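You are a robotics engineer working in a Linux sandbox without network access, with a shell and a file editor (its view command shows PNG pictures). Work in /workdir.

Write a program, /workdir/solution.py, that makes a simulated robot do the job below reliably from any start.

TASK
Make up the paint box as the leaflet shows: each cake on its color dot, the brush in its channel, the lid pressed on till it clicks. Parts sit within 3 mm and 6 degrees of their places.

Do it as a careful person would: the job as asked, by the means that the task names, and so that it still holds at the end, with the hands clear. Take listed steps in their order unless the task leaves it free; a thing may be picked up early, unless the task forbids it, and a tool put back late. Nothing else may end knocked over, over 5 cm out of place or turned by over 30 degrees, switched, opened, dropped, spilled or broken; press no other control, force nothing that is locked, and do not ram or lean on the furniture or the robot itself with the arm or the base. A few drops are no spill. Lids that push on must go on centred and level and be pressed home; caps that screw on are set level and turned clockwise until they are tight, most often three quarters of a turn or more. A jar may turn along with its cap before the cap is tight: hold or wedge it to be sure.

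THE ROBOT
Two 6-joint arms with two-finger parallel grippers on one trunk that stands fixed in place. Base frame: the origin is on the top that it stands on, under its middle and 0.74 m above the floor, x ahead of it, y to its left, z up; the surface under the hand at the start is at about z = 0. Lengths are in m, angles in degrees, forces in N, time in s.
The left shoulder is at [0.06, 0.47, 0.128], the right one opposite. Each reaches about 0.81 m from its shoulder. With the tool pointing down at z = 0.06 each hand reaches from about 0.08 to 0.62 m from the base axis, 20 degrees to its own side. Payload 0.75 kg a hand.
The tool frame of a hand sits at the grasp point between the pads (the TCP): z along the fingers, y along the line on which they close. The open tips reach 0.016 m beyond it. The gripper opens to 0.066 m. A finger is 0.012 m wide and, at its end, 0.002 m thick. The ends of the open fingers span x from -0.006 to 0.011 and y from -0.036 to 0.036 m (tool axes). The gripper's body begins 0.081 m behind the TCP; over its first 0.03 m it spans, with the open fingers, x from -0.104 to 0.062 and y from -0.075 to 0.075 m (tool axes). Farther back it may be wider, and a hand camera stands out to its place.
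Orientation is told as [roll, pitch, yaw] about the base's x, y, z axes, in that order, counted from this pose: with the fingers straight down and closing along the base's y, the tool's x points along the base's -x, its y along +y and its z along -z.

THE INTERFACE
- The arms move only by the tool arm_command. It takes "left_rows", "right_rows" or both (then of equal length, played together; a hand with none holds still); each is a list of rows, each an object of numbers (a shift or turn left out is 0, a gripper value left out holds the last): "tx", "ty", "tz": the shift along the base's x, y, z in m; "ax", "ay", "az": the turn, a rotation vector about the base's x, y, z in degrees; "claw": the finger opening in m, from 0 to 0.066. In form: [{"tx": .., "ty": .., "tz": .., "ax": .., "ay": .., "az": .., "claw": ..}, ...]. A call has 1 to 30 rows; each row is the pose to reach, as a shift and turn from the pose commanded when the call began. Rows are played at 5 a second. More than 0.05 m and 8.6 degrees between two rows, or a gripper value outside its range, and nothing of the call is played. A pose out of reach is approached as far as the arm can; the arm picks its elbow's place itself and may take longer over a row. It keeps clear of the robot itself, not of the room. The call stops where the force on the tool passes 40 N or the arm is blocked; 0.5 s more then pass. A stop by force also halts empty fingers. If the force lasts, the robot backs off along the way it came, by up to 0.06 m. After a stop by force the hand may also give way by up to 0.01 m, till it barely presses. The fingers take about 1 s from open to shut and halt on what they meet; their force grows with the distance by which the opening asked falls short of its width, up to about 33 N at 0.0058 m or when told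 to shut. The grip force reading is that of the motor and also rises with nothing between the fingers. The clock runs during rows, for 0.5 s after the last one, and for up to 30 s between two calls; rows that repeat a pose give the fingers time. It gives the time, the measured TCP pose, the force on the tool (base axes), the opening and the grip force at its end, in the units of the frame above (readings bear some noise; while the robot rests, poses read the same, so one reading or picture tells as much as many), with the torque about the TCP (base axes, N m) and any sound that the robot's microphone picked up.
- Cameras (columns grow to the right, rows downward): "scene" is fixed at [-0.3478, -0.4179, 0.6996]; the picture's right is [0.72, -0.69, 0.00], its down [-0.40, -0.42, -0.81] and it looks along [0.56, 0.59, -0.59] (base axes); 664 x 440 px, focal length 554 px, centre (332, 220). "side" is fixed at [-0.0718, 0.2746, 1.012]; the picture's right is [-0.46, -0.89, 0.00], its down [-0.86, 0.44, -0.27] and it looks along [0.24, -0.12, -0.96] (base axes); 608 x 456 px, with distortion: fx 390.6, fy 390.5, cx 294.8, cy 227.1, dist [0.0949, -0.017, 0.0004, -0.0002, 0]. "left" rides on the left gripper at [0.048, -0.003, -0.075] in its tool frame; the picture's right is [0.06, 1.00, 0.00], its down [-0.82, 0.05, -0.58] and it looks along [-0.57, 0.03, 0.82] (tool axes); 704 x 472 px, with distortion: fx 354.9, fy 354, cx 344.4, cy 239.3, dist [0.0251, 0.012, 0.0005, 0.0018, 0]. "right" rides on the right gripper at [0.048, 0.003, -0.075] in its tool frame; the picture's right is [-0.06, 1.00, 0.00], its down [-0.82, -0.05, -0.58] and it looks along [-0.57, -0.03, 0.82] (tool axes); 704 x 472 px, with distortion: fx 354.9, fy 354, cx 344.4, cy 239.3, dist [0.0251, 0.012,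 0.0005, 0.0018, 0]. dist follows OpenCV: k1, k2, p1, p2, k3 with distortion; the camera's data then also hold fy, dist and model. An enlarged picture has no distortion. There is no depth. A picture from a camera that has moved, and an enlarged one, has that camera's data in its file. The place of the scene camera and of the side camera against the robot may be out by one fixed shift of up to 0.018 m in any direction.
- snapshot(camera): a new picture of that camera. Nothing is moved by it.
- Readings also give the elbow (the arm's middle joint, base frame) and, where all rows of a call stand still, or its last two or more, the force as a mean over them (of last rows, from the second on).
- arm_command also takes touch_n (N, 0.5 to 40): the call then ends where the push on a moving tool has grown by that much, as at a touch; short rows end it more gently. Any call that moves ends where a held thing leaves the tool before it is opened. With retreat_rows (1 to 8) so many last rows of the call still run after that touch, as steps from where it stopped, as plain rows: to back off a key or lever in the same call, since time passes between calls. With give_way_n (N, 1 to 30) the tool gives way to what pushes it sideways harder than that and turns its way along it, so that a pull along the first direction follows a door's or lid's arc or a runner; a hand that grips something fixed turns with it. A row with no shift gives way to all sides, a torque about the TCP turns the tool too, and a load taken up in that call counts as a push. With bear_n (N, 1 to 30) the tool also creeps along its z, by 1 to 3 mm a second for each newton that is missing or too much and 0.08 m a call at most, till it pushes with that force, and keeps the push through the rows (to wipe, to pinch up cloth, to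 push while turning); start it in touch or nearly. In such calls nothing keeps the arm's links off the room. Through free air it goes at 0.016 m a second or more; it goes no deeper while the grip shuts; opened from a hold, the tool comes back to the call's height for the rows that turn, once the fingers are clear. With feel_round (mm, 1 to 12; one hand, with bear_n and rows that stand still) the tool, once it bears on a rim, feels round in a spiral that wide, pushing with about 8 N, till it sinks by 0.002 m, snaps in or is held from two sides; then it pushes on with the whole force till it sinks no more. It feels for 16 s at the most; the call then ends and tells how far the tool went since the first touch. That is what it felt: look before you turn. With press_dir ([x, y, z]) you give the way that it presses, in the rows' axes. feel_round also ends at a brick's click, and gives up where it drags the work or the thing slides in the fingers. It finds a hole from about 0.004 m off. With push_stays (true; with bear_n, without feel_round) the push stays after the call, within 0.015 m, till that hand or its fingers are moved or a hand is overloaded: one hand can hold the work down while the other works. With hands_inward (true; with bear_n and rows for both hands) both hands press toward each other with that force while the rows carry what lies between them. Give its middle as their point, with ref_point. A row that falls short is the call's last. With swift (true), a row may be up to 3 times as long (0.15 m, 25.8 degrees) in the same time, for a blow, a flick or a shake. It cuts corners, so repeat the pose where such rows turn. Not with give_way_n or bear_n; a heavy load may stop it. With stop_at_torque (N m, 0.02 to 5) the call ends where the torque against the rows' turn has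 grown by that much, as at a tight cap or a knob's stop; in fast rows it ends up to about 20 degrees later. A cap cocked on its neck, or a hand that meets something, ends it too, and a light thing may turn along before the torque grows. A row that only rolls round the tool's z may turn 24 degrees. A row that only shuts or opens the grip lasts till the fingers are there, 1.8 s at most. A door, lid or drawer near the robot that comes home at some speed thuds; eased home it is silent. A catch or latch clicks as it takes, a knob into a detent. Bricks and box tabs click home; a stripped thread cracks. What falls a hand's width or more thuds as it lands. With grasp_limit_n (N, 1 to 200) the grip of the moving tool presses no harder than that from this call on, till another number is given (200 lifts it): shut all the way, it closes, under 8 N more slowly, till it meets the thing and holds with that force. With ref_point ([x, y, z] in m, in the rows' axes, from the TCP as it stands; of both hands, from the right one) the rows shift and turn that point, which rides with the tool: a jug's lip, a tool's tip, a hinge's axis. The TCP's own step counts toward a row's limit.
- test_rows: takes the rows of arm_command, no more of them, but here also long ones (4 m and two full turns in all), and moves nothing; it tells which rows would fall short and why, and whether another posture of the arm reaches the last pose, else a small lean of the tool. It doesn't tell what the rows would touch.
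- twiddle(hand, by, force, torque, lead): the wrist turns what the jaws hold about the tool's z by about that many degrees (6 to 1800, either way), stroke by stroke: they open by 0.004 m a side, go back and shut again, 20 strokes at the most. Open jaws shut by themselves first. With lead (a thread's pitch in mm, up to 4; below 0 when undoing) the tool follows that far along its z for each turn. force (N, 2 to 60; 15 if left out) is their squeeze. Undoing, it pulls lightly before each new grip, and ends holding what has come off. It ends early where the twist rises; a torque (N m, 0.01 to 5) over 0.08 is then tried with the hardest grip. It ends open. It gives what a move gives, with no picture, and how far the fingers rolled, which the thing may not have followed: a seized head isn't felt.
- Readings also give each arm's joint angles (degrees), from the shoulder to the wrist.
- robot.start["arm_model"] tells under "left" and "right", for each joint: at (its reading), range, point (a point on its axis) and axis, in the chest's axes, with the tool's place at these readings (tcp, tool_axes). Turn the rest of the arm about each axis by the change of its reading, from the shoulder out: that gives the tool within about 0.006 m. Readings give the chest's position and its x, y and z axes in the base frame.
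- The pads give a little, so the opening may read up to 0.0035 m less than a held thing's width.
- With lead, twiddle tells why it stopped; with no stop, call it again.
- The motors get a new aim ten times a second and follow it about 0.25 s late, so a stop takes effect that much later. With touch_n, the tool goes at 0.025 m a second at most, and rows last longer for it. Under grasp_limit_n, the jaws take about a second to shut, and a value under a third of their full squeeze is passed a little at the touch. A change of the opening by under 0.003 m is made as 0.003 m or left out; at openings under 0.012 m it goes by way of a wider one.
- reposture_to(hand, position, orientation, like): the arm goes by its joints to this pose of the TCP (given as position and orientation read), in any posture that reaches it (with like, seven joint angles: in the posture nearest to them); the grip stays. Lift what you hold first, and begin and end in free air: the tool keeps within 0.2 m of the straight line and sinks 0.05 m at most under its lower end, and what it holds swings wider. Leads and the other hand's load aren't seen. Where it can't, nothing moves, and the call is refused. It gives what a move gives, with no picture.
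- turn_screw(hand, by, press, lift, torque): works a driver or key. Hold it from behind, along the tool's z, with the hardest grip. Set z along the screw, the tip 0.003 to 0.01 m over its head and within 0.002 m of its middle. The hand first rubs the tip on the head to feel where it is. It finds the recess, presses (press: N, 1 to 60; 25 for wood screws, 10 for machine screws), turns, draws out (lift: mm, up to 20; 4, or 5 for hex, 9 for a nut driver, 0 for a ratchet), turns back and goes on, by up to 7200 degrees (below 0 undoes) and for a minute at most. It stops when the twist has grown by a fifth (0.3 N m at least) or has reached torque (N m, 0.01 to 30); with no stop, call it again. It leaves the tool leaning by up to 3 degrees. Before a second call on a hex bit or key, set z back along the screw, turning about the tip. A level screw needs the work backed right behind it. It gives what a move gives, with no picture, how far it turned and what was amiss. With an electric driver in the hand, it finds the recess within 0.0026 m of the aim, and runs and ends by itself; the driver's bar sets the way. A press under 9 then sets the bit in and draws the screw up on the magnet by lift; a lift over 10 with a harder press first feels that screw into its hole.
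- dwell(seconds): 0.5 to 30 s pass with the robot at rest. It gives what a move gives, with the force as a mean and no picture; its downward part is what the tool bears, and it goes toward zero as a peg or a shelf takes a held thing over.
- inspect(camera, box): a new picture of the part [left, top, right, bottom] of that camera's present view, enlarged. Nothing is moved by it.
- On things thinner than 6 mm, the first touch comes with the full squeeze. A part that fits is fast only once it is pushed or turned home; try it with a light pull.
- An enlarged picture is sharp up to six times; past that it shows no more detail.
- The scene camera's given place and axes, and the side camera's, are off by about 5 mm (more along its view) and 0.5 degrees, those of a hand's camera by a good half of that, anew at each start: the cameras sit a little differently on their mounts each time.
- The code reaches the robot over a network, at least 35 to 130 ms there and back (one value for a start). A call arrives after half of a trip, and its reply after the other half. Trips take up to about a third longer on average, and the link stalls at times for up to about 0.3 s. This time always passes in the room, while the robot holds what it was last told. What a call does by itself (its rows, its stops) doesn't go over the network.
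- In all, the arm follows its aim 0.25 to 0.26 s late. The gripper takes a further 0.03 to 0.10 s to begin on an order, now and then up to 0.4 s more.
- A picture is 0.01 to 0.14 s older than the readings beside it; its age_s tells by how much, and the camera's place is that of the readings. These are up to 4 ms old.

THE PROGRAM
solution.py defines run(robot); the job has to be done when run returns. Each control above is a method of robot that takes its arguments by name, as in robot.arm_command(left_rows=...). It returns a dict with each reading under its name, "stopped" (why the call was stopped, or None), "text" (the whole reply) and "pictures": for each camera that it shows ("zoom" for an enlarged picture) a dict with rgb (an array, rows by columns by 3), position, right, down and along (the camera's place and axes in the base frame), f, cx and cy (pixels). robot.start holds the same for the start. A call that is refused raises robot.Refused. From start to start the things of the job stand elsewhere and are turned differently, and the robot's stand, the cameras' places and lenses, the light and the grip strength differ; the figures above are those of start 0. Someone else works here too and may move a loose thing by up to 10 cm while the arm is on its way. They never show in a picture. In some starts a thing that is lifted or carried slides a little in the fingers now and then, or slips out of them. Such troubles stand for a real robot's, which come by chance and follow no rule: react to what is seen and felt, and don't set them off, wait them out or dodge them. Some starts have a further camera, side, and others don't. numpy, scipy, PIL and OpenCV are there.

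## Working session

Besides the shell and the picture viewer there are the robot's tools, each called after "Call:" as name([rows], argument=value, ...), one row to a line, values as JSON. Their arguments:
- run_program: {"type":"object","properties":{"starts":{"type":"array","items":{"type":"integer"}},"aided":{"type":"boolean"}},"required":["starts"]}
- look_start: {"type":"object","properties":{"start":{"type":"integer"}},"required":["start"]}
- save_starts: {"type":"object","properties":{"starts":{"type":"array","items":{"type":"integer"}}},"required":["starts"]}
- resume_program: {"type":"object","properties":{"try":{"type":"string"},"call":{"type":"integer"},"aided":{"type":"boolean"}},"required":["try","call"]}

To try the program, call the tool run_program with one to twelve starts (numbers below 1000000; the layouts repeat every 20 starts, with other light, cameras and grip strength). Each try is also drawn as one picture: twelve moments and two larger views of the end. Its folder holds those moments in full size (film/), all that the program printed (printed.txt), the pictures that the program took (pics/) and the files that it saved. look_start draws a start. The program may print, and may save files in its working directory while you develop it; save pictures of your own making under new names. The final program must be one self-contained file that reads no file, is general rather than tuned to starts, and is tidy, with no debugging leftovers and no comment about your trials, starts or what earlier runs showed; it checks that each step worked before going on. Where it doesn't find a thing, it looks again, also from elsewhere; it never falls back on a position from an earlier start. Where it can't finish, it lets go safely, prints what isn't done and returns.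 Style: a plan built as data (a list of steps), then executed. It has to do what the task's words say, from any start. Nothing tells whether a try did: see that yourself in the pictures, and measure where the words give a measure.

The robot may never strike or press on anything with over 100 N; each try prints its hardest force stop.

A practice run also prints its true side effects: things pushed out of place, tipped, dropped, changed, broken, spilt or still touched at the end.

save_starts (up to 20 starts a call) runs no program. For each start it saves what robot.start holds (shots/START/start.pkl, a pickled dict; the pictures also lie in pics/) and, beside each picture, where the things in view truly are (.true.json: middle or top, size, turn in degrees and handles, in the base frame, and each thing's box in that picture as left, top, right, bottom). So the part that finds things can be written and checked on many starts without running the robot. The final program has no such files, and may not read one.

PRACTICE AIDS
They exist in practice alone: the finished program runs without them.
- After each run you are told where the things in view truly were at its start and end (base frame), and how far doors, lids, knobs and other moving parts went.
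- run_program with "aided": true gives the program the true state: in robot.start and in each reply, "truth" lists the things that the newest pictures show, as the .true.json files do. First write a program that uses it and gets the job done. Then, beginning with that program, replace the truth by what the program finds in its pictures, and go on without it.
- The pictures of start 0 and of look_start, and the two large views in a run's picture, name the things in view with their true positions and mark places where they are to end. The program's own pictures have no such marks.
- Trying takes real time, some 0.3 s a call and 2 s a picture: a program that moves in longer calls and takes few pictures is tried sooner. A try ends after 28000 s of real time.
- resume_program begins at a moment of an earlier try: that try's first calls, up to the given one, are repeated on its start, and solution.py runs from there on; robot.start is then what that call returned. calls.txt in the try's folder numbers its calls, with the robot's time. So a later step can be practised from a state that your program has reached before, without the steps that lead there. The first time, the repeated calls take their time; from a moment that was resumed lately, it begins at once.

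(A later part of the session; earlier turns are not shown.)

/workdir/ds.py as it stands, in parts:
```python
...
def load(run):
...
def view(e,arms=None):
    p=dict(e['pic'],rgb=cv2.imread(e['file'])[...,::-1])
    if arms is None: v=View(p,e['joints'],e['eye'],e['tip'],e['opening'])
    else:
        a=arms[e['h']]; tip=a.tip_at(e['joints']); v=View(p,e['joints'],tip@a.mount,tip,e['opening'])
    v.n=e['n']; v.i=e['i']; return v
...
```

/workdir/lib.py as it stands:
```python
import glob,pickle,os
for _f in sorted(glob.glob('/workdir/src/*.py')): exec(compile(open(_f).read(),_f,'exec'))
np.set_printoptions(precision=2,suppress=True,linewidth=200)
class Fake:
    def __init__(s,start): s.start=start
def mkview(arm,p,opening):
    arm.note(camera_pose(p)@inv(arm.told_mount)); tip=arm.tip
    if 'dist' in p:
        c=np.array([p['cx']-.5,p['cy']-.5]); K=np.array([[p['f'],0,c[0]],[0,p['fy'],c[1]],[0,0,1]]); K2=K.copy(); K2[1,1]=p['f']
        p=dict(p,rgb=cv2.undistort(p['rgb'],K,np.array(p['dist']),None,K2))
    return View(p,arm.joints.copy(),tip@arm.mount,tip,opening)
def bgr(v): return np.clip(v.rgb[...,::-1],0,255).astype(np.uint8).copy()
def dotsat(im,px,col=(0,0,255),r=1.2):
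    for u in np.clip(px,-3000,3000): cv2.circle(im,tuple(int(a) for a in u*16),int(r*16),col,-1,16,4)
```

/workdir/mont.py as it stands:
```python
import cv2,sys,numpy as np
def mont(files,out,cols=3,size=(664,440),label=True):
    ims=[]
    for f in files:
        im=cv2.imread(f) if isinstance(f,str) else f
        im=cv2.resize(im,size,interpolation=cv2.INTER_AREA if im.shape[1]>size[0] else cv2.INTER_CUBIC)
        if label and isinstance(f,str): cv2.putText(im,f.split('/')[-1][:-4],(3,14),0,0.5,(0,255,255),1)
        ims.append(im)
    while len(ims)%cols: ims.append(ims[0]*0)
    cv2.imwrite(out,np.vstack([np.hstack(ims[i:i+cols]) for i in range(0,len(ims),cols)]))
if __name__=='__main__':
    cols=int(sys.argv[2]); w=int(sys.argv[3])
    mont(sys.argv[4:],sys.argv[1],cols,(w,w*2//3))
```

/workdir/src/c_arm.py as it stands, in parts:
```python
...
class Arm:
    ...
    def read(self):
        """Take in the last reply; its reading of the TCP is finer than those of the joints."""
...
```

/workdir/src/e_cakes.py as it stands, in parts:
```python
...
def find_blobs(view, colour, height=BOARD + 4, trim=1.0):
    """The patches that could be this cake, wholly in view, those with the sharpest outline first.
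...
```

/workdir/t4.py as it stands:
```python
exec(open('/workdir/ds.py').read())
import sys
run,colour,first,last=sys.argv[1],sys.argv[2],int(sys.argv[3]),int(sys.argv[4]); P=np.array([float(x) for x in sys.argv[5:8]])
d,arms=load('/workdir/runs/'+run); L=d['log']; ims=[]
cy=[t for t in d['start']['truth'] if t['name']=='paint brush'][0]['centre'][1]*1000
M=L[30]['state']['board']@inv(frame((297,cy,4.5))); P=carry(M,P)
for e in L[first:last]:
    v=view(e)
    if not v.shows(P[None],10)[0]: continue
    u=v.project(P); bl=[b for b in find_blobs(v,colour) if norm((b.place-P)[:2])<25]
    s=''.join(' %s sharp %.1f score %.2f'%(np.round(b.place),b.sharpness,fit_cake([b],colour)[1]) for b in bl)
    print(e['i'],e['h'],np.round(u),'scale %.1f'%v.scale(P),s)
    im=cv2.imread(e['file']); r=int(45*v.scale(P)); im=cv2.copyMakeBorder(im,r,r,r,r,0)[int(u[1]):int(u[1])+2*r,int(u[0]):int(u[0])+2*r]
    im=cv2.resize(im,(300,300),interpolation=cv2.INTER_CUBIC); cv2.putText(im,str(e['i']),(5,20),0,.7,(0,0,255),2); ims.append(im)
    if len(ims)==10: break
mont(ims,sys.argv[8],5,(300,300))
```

View /workdir/v/m.png

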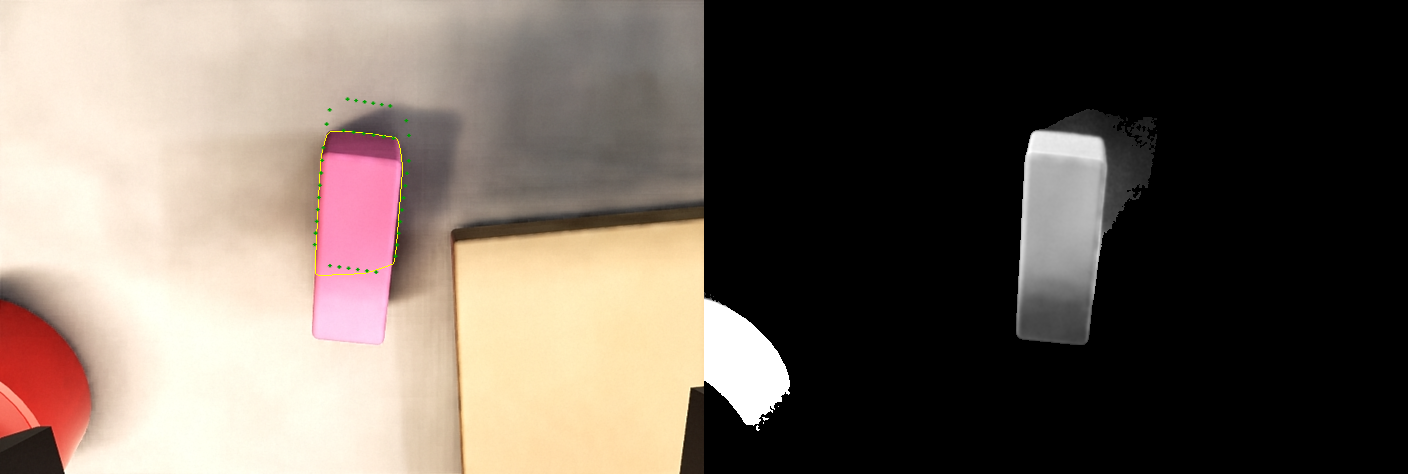

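```bash
cd /workdir && sed -n 101,112p runs/027_start64/log.txt | cut -c1-150; python3 t4.py 027_start64 black 0 100 288 283 16 v/a.png; awk '/STEP put the green/{f=1} /STEP put the teal/{f=0} f' runs/027_start74/log.txt | grep -v test_rows | cut -c1-170 | head -50
```

```text
 293| 61 STEP put the black cake on its dot
 293| 61 black left [288.07 281.72 8.27]
 297| 62   see black [288.40 281.95 14.88] tilt 0.10 score 0.98
 301| 63   see black [288.27 281.88 15.59] tilt 0.14 score 1.01
 305| 63   grasp off [0.37 -0.64 -0.59 -1.02 -1.48 -0.10] lean 0.12 reach 295.83
 306| 63   held 30.00
 308| 64   grip [-0.83 0.11 0.47] [-0.11 0.11 0.39 -0.03 -0.06 0.05] 1.00
 309| 64   set down [208.81 -41.69 15.50] lean 1.42 tilt 0.00
 314| 65   grip [-0.82 0.08 2.56] [0.02 -0.03 2.09 -0.00 0.02 0.00] 0.98
 319| 65   down [0.55 -0.36 2.40]
 324| 65 black right [209.37 -42.07 15.83]
 328| 66   see black [201.50 -42.63 22.65] tilt 89.94 score 0.43
0 left [545. 137.] scale 1.3  [307. 292.  13.] sharp 28.0 score 0.92
2 left [375. 357.] scale 1.3  [300. 294.  13.] sharp 29.4 score 0.67
3 left [619. 120.] scale 1.7  [306. 289.  13.] sharp 37.2 score 0.87
8 left [436. 203.] scale 1.2  [286. 284.  13.] sharp 15.0 score 0.70
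9 left [439. 110.] scale 1.4  [287. 285.  13.] sharp 11.9 score 0.92
10 left [272. 195.] scale 1.2  [288. 281.  13.] sharp 11.6 score 0.74
17 right [351. 330.] scale 0.8  [276. 287.  13.] sharp 25.7 score 0.58
21 right [478. 387.] scale 0.8  [290. 287.  13.] sharp 22.4 score 0.71
35 left [673. 169.] scale 1.6  [289. 285.  13.] sharp 17.5 score 0.97
62 left [354. 241.] scale 5.9  [288. 281.  13.] sharp 19.0 score 1.03
 384| 78 STEP put the green cake on its dot
 384| 78 green right [436.98 -266.68 9.66]
 390| 79   see green [435.42 -266.12 10.88] tilt 89.72 score 0.97
 422| 80   see green [435.22 -266.20 11.31] tilt 89.71 score 1.00
 429| 80   grasp off [-1.42 0.16 -0.83 0.48 -0.08 0.01] lean 41.62 reach 427.11
 430| 80   held 0.00
 431| 80 TROUBLE put the green cake on its dot the fingers closed to 0 mm on the green cake
 438| 81   find case [-0.36 0.30 -0.29 0.00 0.00 0.00] 1.00
 440| 81 green right [435.22 -266.20 11.31]
 446| 82   see green [443.36 -272.64 10.60] tilt 89.82 score 0.99
 481| 83   see green [442.62 -272.51 11.69] tilt 89.59 score 0.97
 486| 83   grasp off [-0.40 -0.59 -0.77 -0.15 -0.21 -0.21] lean 50.02 reach 430.68
 487| 83   held 0.00
 488| 83 TROUBLE put the green cake on its dot the fingers closed to 0 mm on the green cake
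 495| 84   find case [0.20 0.01 -0.17 0.00 0.00 -0.03] 1.00
 497| 84 green right [442.62 -272.51 11.69]
 503| 85   see green [452.52 -288.53 10.56] tilt 89.83 score 1.03
 538| 86   see green [452.18 -288.51 11.14] tilt 89.66 score 0.99
 544| 86   grasp off [-0.65 0.83 0.82 0.33 -0.15 0.14] lean 49.96 reach 432.23
 545| 86   held 0.00
 546| 86 TROUBLE put the green cake on its dot the fingers closed to 0 mm on the green cake
 553| 87   find case [0.04 0.20 -0.07 0.00 0.00 -0.01] 1.00
 555| 87 green right [452.18 -288.51 11.14]
 561| 88   see green [460.54 -282.95 10.59] tilt 89.76 score 1.04
 593| 89   see green [460.05 -283.00 11.34] tilt 89.66 score 0.99
 597| 89   grasp off [-0.07 -0.48 -0.67 0.28 -0.19 -0.19] lean 49.91 reach 441.70
 598| 89   held 31.60
 600| 90   grip [2.40 0.82 4.85] [-1.86 0.82 0.79 -6.75 -4.20 2.90] 0.90
 601| 90   set down [213.35 -250.27 18.79] lean 29.90 tilt 19.98
 605| 91   grip [2.39 0.84 4.77] [-0.01 0.02 -0.08 -0.01 0.05 -0.00] 0.87
 607| 91   down [-0.14 -0.21 0.43]
 609| 91 green right [213.19 -250.49 19.37]
 613| 92   see green [215.72 -250.03 14.80] tilt 0.09 score 1.04
 617| 93   see green [215.60 -250.01 15.47] tilt 0.23 score 1.03
 620| 93   grasp off [0.25 0.37 0.21 1.59 -0.88 -0.18] lean 0.15 reach 269.60
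 621| 93   held 30.00
 623| 94   grip [0.02 -0.01 -0.81] [0.29 -0.01 -0.08 -0.04 -0.03 0.08] 1.00
 627| 95   grip [0.01 -0.03 -0.77] [-0.01 -0.03 0.03 -0.02 -0.01 0.03] 0.90
 627| 95   case [0.12 -0.36 0.17 0.00 0.00 0.29] 0.90
 627| 95   hover [1.00 -1.00] [3.34 3.87 11.36]
 631| 95   near [2.08 2.93 6.74]
 632| 95   dipped [3.00 3.49 -1.29] [-0.20 1.40 -0.10]
 633| 95   dipped [4.05 2.15 -3.45] [0.30 1.00 -0.20]
 634| 95   slid [0.54 0.65] [0.90 1.30 0.00]
 635| 95   slid [1.17 -0.91] [-1.70 -1.10 0.20]
 636| 95   slid [-0.21 -0.47] [-0.70 1.30 -0.70]
 640| 96   case [0.80 -1.96 -0.13 0.00 0.00 0.03] 0.92
 644| 97   case [-0.06 -0.02 0.31 0.00 0.00 -0.11] 0.89
 644| 97   SEATED? green [0.23 0.02 0.25 0.54 -0.09 0.15] 0.98
```

View /workdir/v/a.png

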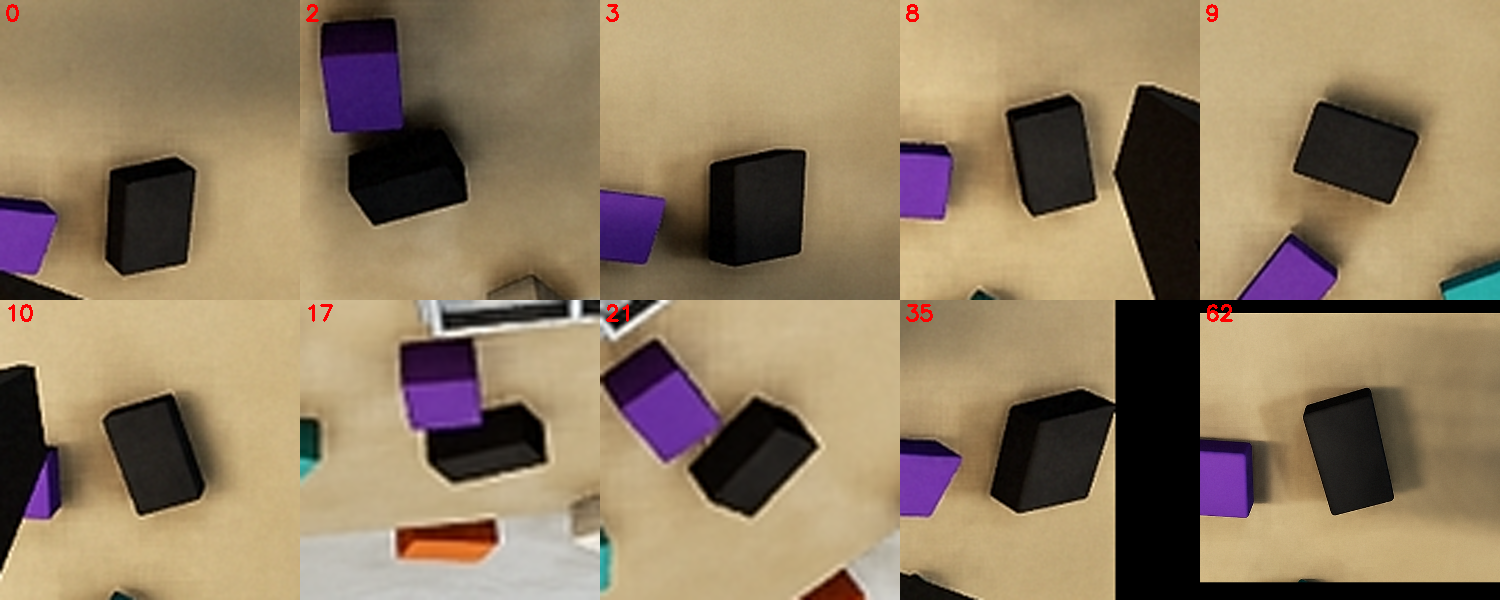

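```bash
cd /workdir && python3 - <<'E'
exec(open('ds.py').read())
ims=[]
d,arms=load('runs/027_start64'); L=d['log']
for i in (66,67):
    v=view(L[i]); im=cv2.imread(L[i]['file'])
    for b in find_blobs(v,'black'): cv2.polylines(im,[b.hull.astype(np.int32)],True,(0,255,255),1); print(i,b.place,b.sharpness)
    ims.append(im)
print([t['centre'] for t in L[66]['truth'] if t['name']=='paint cake'])
d,arms=load('runs/027_start74'); L=d['log']
for i in (83,90): ims.append(cv2.imread(L[i]['file']))
cv2.imwrite('v/m.png',np.vstack([np.hstack(ims[k:k+2]) for k in (0,2)]))
E
sed -n 113,125p runs/027_start64/log.txt | cut -c1-150
```

```text
66 [202.74 -41.16  13.  ] 2.8590817809104925
67 [208.37 -41.43  13.  ] 17.821222400665285
[[0.274, 0.194, 0.019], [0.274, 0.171, 0.019], [0.275, 0.147, 0.019], [0.275, 0.123, 0.019], [0.182, -0.081, 0.013], [0.298, 0.237, 0.016], [0.176, -0.208, 0.012], [0.353, 0.269, 0.016], [0.294, -0.162, 0.016], [0.193, 0.217, 0.016], [0.208, -0.041, 0.016]]
 451| 91 TROUBLE put the black cake on its dot the black cake wasn't found
 456| 92   find case [-0.09 0.76 -0.04 0.00 0.00 0.01] 1.00
 464| 93 black right [208.04 -52.95 6.90]
 468| 94   see black [210.11 -42.76 15.31] tilt 0.02 score 0.84
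 472| 95   see black [209.91 -42.87 15.92] tilt 0.08 score 0.88
 475| 95   grasp off [-0.15 -0.18 -0.07 0.28 -0.40 0.01] lean 0.07 reach 452.78
 476| 95   held 30.00
 478| 96   grip [-0.34 -0.10 0.12] [-0.16 -0.10 0.54 -0.02 0.00 0.03] 0.95
 483| 97   grip [-0.37 -0.10 0.18] [-0.03 0.00 0.06 -0.00 0.00 0.01] 0.96
 483| 97   case [0.02 -0.53 -0.21 0.00 0.00 0.01] 0.84
 483| 97   hover [1.00 -1.00] [0.90 3.80 15.31]
 485| 97   near [2.90 2.93 4.40]
 486| 97   dipped [3.27 1.50 -3.83] [-2.00 -3.70 -1.90]
```

View /workdir/v/m.png

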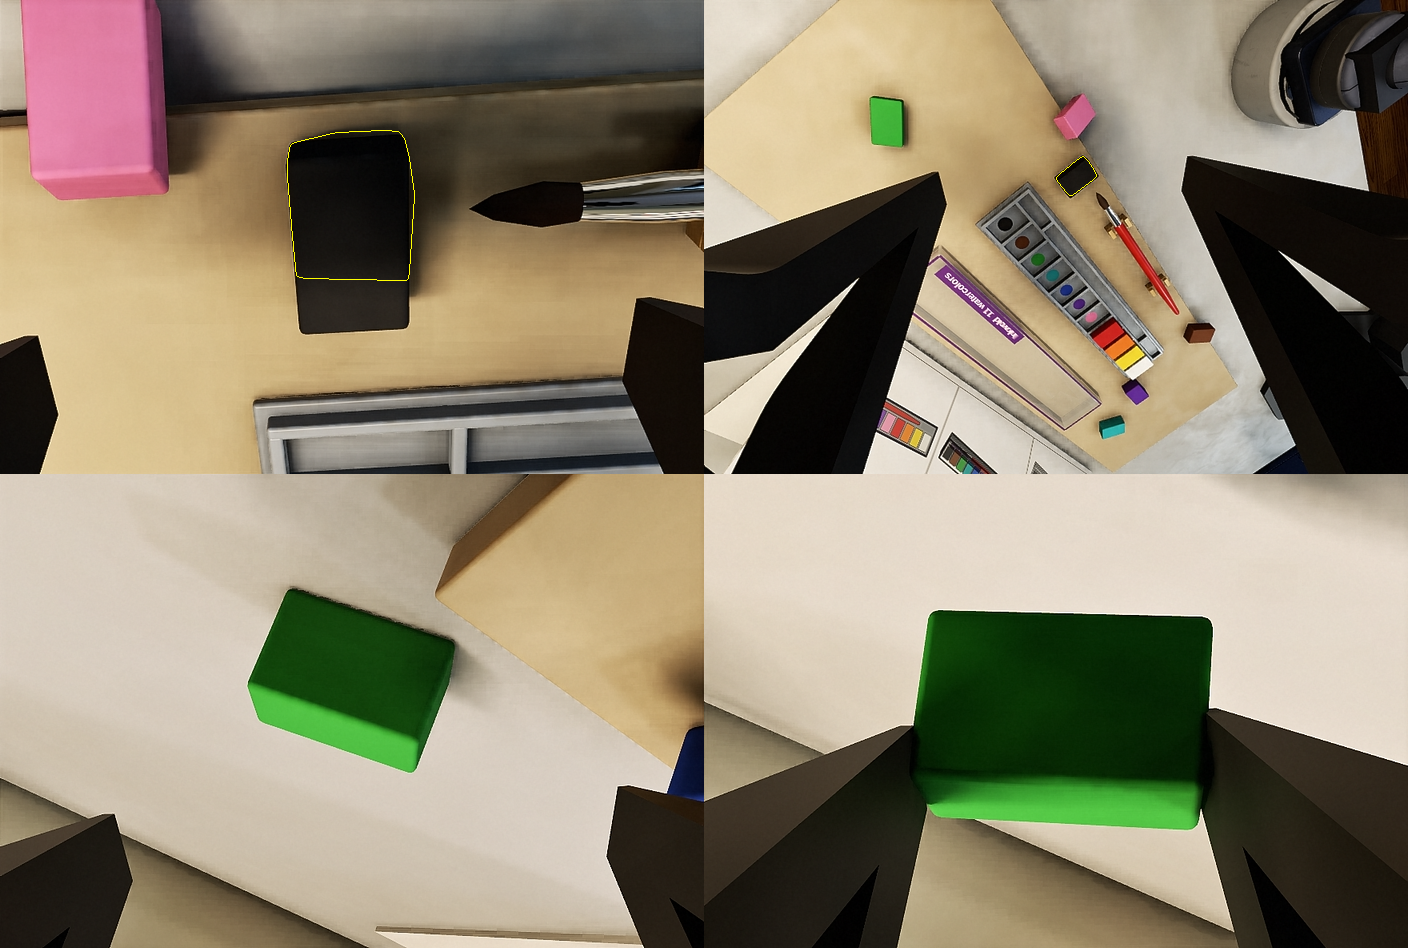

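```bash
cd /workdir && wc -l src/*.py && cat ed.py build.py dev.py x7.py ds.py && ls runs | tail -20
```

```text
  114 src/a_geo.py
  183 src/b_view.py
  293 src/c_arm.py
  196 src/d_case.py
  237 src/e_cakes.py
   77 src/ee_long.py
  114 src/f_room.py
  291 src/g_bench.py
  239 src/h_cakes.py
  105 src/i_brush.py
   98 src/j_lid.py
   98 src/k_plan.py
 2045 total
def sub(path,old,new,count=1):
    s=open(path).read(); assert s.count(old)>=1,(path,old[:60]); open(path,'w').write(s.replace(old,new) if count==0 else s.replace(old,new,count))
def between(path,a,b,new):
    s=open(path).read(); i=s.index(a); j=s.index(b,i) if b else len(s); open(path,'w').write(s[:i]+new+s[j:])
GEO,VIEW,ARM,CASE,CAKE,LONG,ROOM,BENCH,HC,HB,HL,PLAN=['src/'+n+'.py' for n in 'a_geo b_view c_arm d_case e_cakes ee_long f_room g_bench h_cakes i_brush j_lid k_plan'.split()]
import glob,sys
s=''.join(open(f).read() for f in sorted(glob.glob('/workdir/src/*.py')))
for extra in sys.argv[1:]: s+='\n'+open(extra).read()
open('/workdir/solution.py','w').write(s.rstrip()+'\n')
import pickle,time,traceback,base64
np.set_printoptions(precision=2,suppress=True,linewidth=200)
LOG=[]; TAG=['']; LINES=[]; SPY=[None]; MOVES=[]
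def fmt(a):
    if isinstance(a,(float,np.floating)): return '%.2f'%a
    if isinstance(a,(np.ndarray,list,tuple)) and len(a) and not isinstance(a[0],str): return '['+' '.join('%.2f'%x for x in np.ravel(a))+']'
    return str(a)
def say(*a,quiet=False):
    LINES.append('%4d|%3d '%(SPY[0].n,len(LOG)-1)+' '.join(fmt(x) for x in a))
class Spy:
    def __init__(s,robot): s.r=robot; s.start=robot.start; s.Refused=robot.Refused; s.n=0; s.truth=robot.start.get('truth'); SPY[0]=s; s.time=0
    def __getattr__(s,name):
        def f(**kw):
            s.n+=1; r=getattr(s.r,name)(**kw)
            if 'truth' in r: s.truth=r['truth']
            s.time=r.get('time',s.time)
            if name in('arm_command','test_rows','dwell'):
                extra=[l for l in r['text'].split('\n') if not l.startswith(('time','left_','right_','chest','left joints','right joints','every row is in'))]
                if extra: say('   [%s]'%name,' | '.join(extra)[:260 if name!='test_rows' else 110])
            if name=='inspect': s.pic={k:v for k,v in r['pictures']['zoom'].items() if k!='rgb'}
            return r
        return f
_look=Arm.look
def look(self,*a,**k):
    v=_look(self,*a,**k); v.n=self.robot.n
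    LOG.append(dict(n=self.robot.n,h=self.name,tag=TAG[0],pic=self.robot.pic,joints=v.joints,eye=v.eye,tip=v.tip,opening=v.opening,truth=self.robot.truth,state=STATE[0]())); return v
STATE=[lambda:None]
Arm.look=look
_steer=Arm.steer
def steer(self,path,**k):
    m=dict(h=self.name,q0=self.joints.copy(),aim0=self.aim.copy(),lead0=self.lead.copy(),path=np.array(path),k=k,tip0=self.tip)
    r=_steer(self,path,**k)
    MOVES.append(dict(m,n=self.robot.n,q1=self.joints.copy(),aim1=self.aim.copy(),cut=r,tip1=self.tip,want=self.tip_at(path[-1]),force=self.reply[self.name+'_wrist_force'])); return r
Arm.steer=steer
def dump(robot,b):
    st={k:v for k,v in robot.start.items()}
    st['pictures']={c:{**p,'rgb':np.zeros((p['rgb'].shape[0],p['rgb'].shape[1],0),np.uint8)} for c,p in st['pictures'].items()}
    pickle.dump(dict(start=st,log=LOG,cal=cal_of(b),moves=MOVES,saved=SAVED),open('log.pkl','wb'))
    say('END time',robot.time)
    open('log.txt','w').write('\n'.join(LINES)+'\n')
SAVED={}
def save(b):
    SAVED[SPY[0].n]=pickle.dumps(dict(arms={n:{k:v for k,v in a.__dict__.items() if k not in('robot','reply')} for n,a in b.arms.items()},
        active=b.active and b.active.name,rest={k:v for k,v in b.__dict__.items() if k not in('arms','active','sightings','open_views')}))
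    say('SAVED')
def restore(robot,blob):
    d=pickle.loads(base64.b64decode(blob)); b=Bench.__new__(Bench); b.__dict__.update(d['rest']); b.sightings={}; b.arms={}
    for n,v in d['arms'].items():
        a=Arm.__new__(Arm); a.__dict__.update(v); a.robot=robot; a.reply=robot.start; b.arms[n]=a
    b.active=b.arms.get(d['active']); return b
def watch(b):
    STATE[0]=lambda:dict(case=b.case,board=b.board,parts=dict(b.parts),held=b.held,cakes=dict(b.cakes),filled=dict(b.filled))
def cal_of(b): return {a.name:(a.mount,a.offsets,b.case,a.base) for a in b.arms.values()}
_run=run; _init=Bench.__init__; BEN=[None]
def init(self,robot): _init(self,robot); BEN[0]=self; watch(self)
Bench.__init__=init
_attempt=attempt
def attempt(bench,step,troubles):
    if step.action in (check_cakes,place_brush,close_lid): save(bench)
    say('STEP',step.what)
    return _attempt(bench,step,troubles)
def run(robot):
    robot=Spy(robot)
    try: _run(robot)
    except Exception: say(traceback.format_exc()); print(traceback.format_exc()[-600:])
    finally: dump(robot,BEN[0])
exec(open('/workdir/lib.py').read())
from mont import mont
def load(run):
    d=pickle.load(open(run+'/log.pkl','rb'))
    fs=sorted(glob.glob(run+'/pics/*_zoom.png'),key=lambda f:int(f.split('/')[-1].split('_')[0]))
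    if len(fs)==len(d['log'])+1: fs=fs[1:]
    for i,(e,f) in enumerate(zip(d['log'],fs)): e['file']=f; e['i']=i
    if len(fs)!=len(d['log']): print('count mismatch',run,len(fs),len(d['log']))
    arms={}
    for n in d['cal'] if 'left' in d['start']['pictures'] and 'arm_model' in d['start'] else ():
        a=Arm(Fake(d['start']),n); a.mount,a.offsets,a.case=d['cal'][n][:3]
        if len(d['cal'][n])>3: a.base=d['cal'][n][3]
        arms[n]=a
    return d,arms
def view(e,arms=None):
    p=dict(e['pic'],rgb=cv2.imread(e['file'])[...,::-1])
    if arms is None: v=View(p,e['joints'],e['eye'],e['tip'],e['opening'])
    else:
        a=arms[e['h']]; tip=a.tip_at(e['joints']); v=View(p,e['joints'],tip@a.mount,tip,e['opening'])
    v.n=e['n']; v.i=e['i']; return v
RUNS=['runs/005_start20']+sorted(glob.glob('runs/006_*'))
def truth_of(e,arm,d):
    """true cake centres in this arm's frame, by colour (matched to the start list)"""
    T0=[t for t in d['start']['truth'] if t['name']=='paint cake']
    cy=[t for t in d['start']['truth'] if t['name']=='paint brush'][0]['centre'][1]*1000
    M=arm.case@inv(frame((272,cy,9)))
    now=[t for t in (e['truth'] or []) if t['name']=='paint cake']
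    out={}
    for c,t in zip(COLOURS,T0):
        if any(norm(np.subtract(u['centre'],t['centre']))<0.002 for u in now): out[c]=(carry(M,np.array(t['centre'])*1000),t)
    return out
def ortho(v,pose,xr,yr,k=5,z=0):
    """rows = x, cols = y of the pose's frame"""
    ys=np.arange(yr[0],yr[1],1/k); xs=np.arange(xr[0],xr[1],1/k)
    P=np.stack([*np.meshgrid(xs,ys,indexing='ij'),np.full((len(xs),len(ys)),z)],-1)
    px=v.project(carry(pose,P)); im=np.clip(v.sample(px),0,255).astype(np.uint8)[...,::-1].copy()
    im[((px<0)|(px>v.size-1)).any(-1)]=0
    return im
def ticks(im,xr,yr,k=5,step=10):
    for y in range(int(np.ceil(yr[0]/step))*step,int(yr[1]),step):
        u=int((y-yr[0])*k); cv2.line(im,(u,0),(u,8),(0,0,0)); cv2.putText(im,str(y),(u+2,18),0,.35,(0,0,0))
    for x in range(int(np.ceil(xr[0]/5))*5,int(xr[1]),5):
        u=int((x-xr[0])*k); cv2.line(im,(0,u),(8,u),(0,0,0)); cv2.putText(im,str(x),(10,u+3),0,.35,(0,0,0))
    return im
022_start56
022_start57
022_start58
022_start59
023_start51
024_start56
025_start57
026_start57
027_start60
027_start61
027_start62
027_start63
027_start64
027_start65
027_start66
027_start67
027_start68
027_start69
027_start71
027_start74
```

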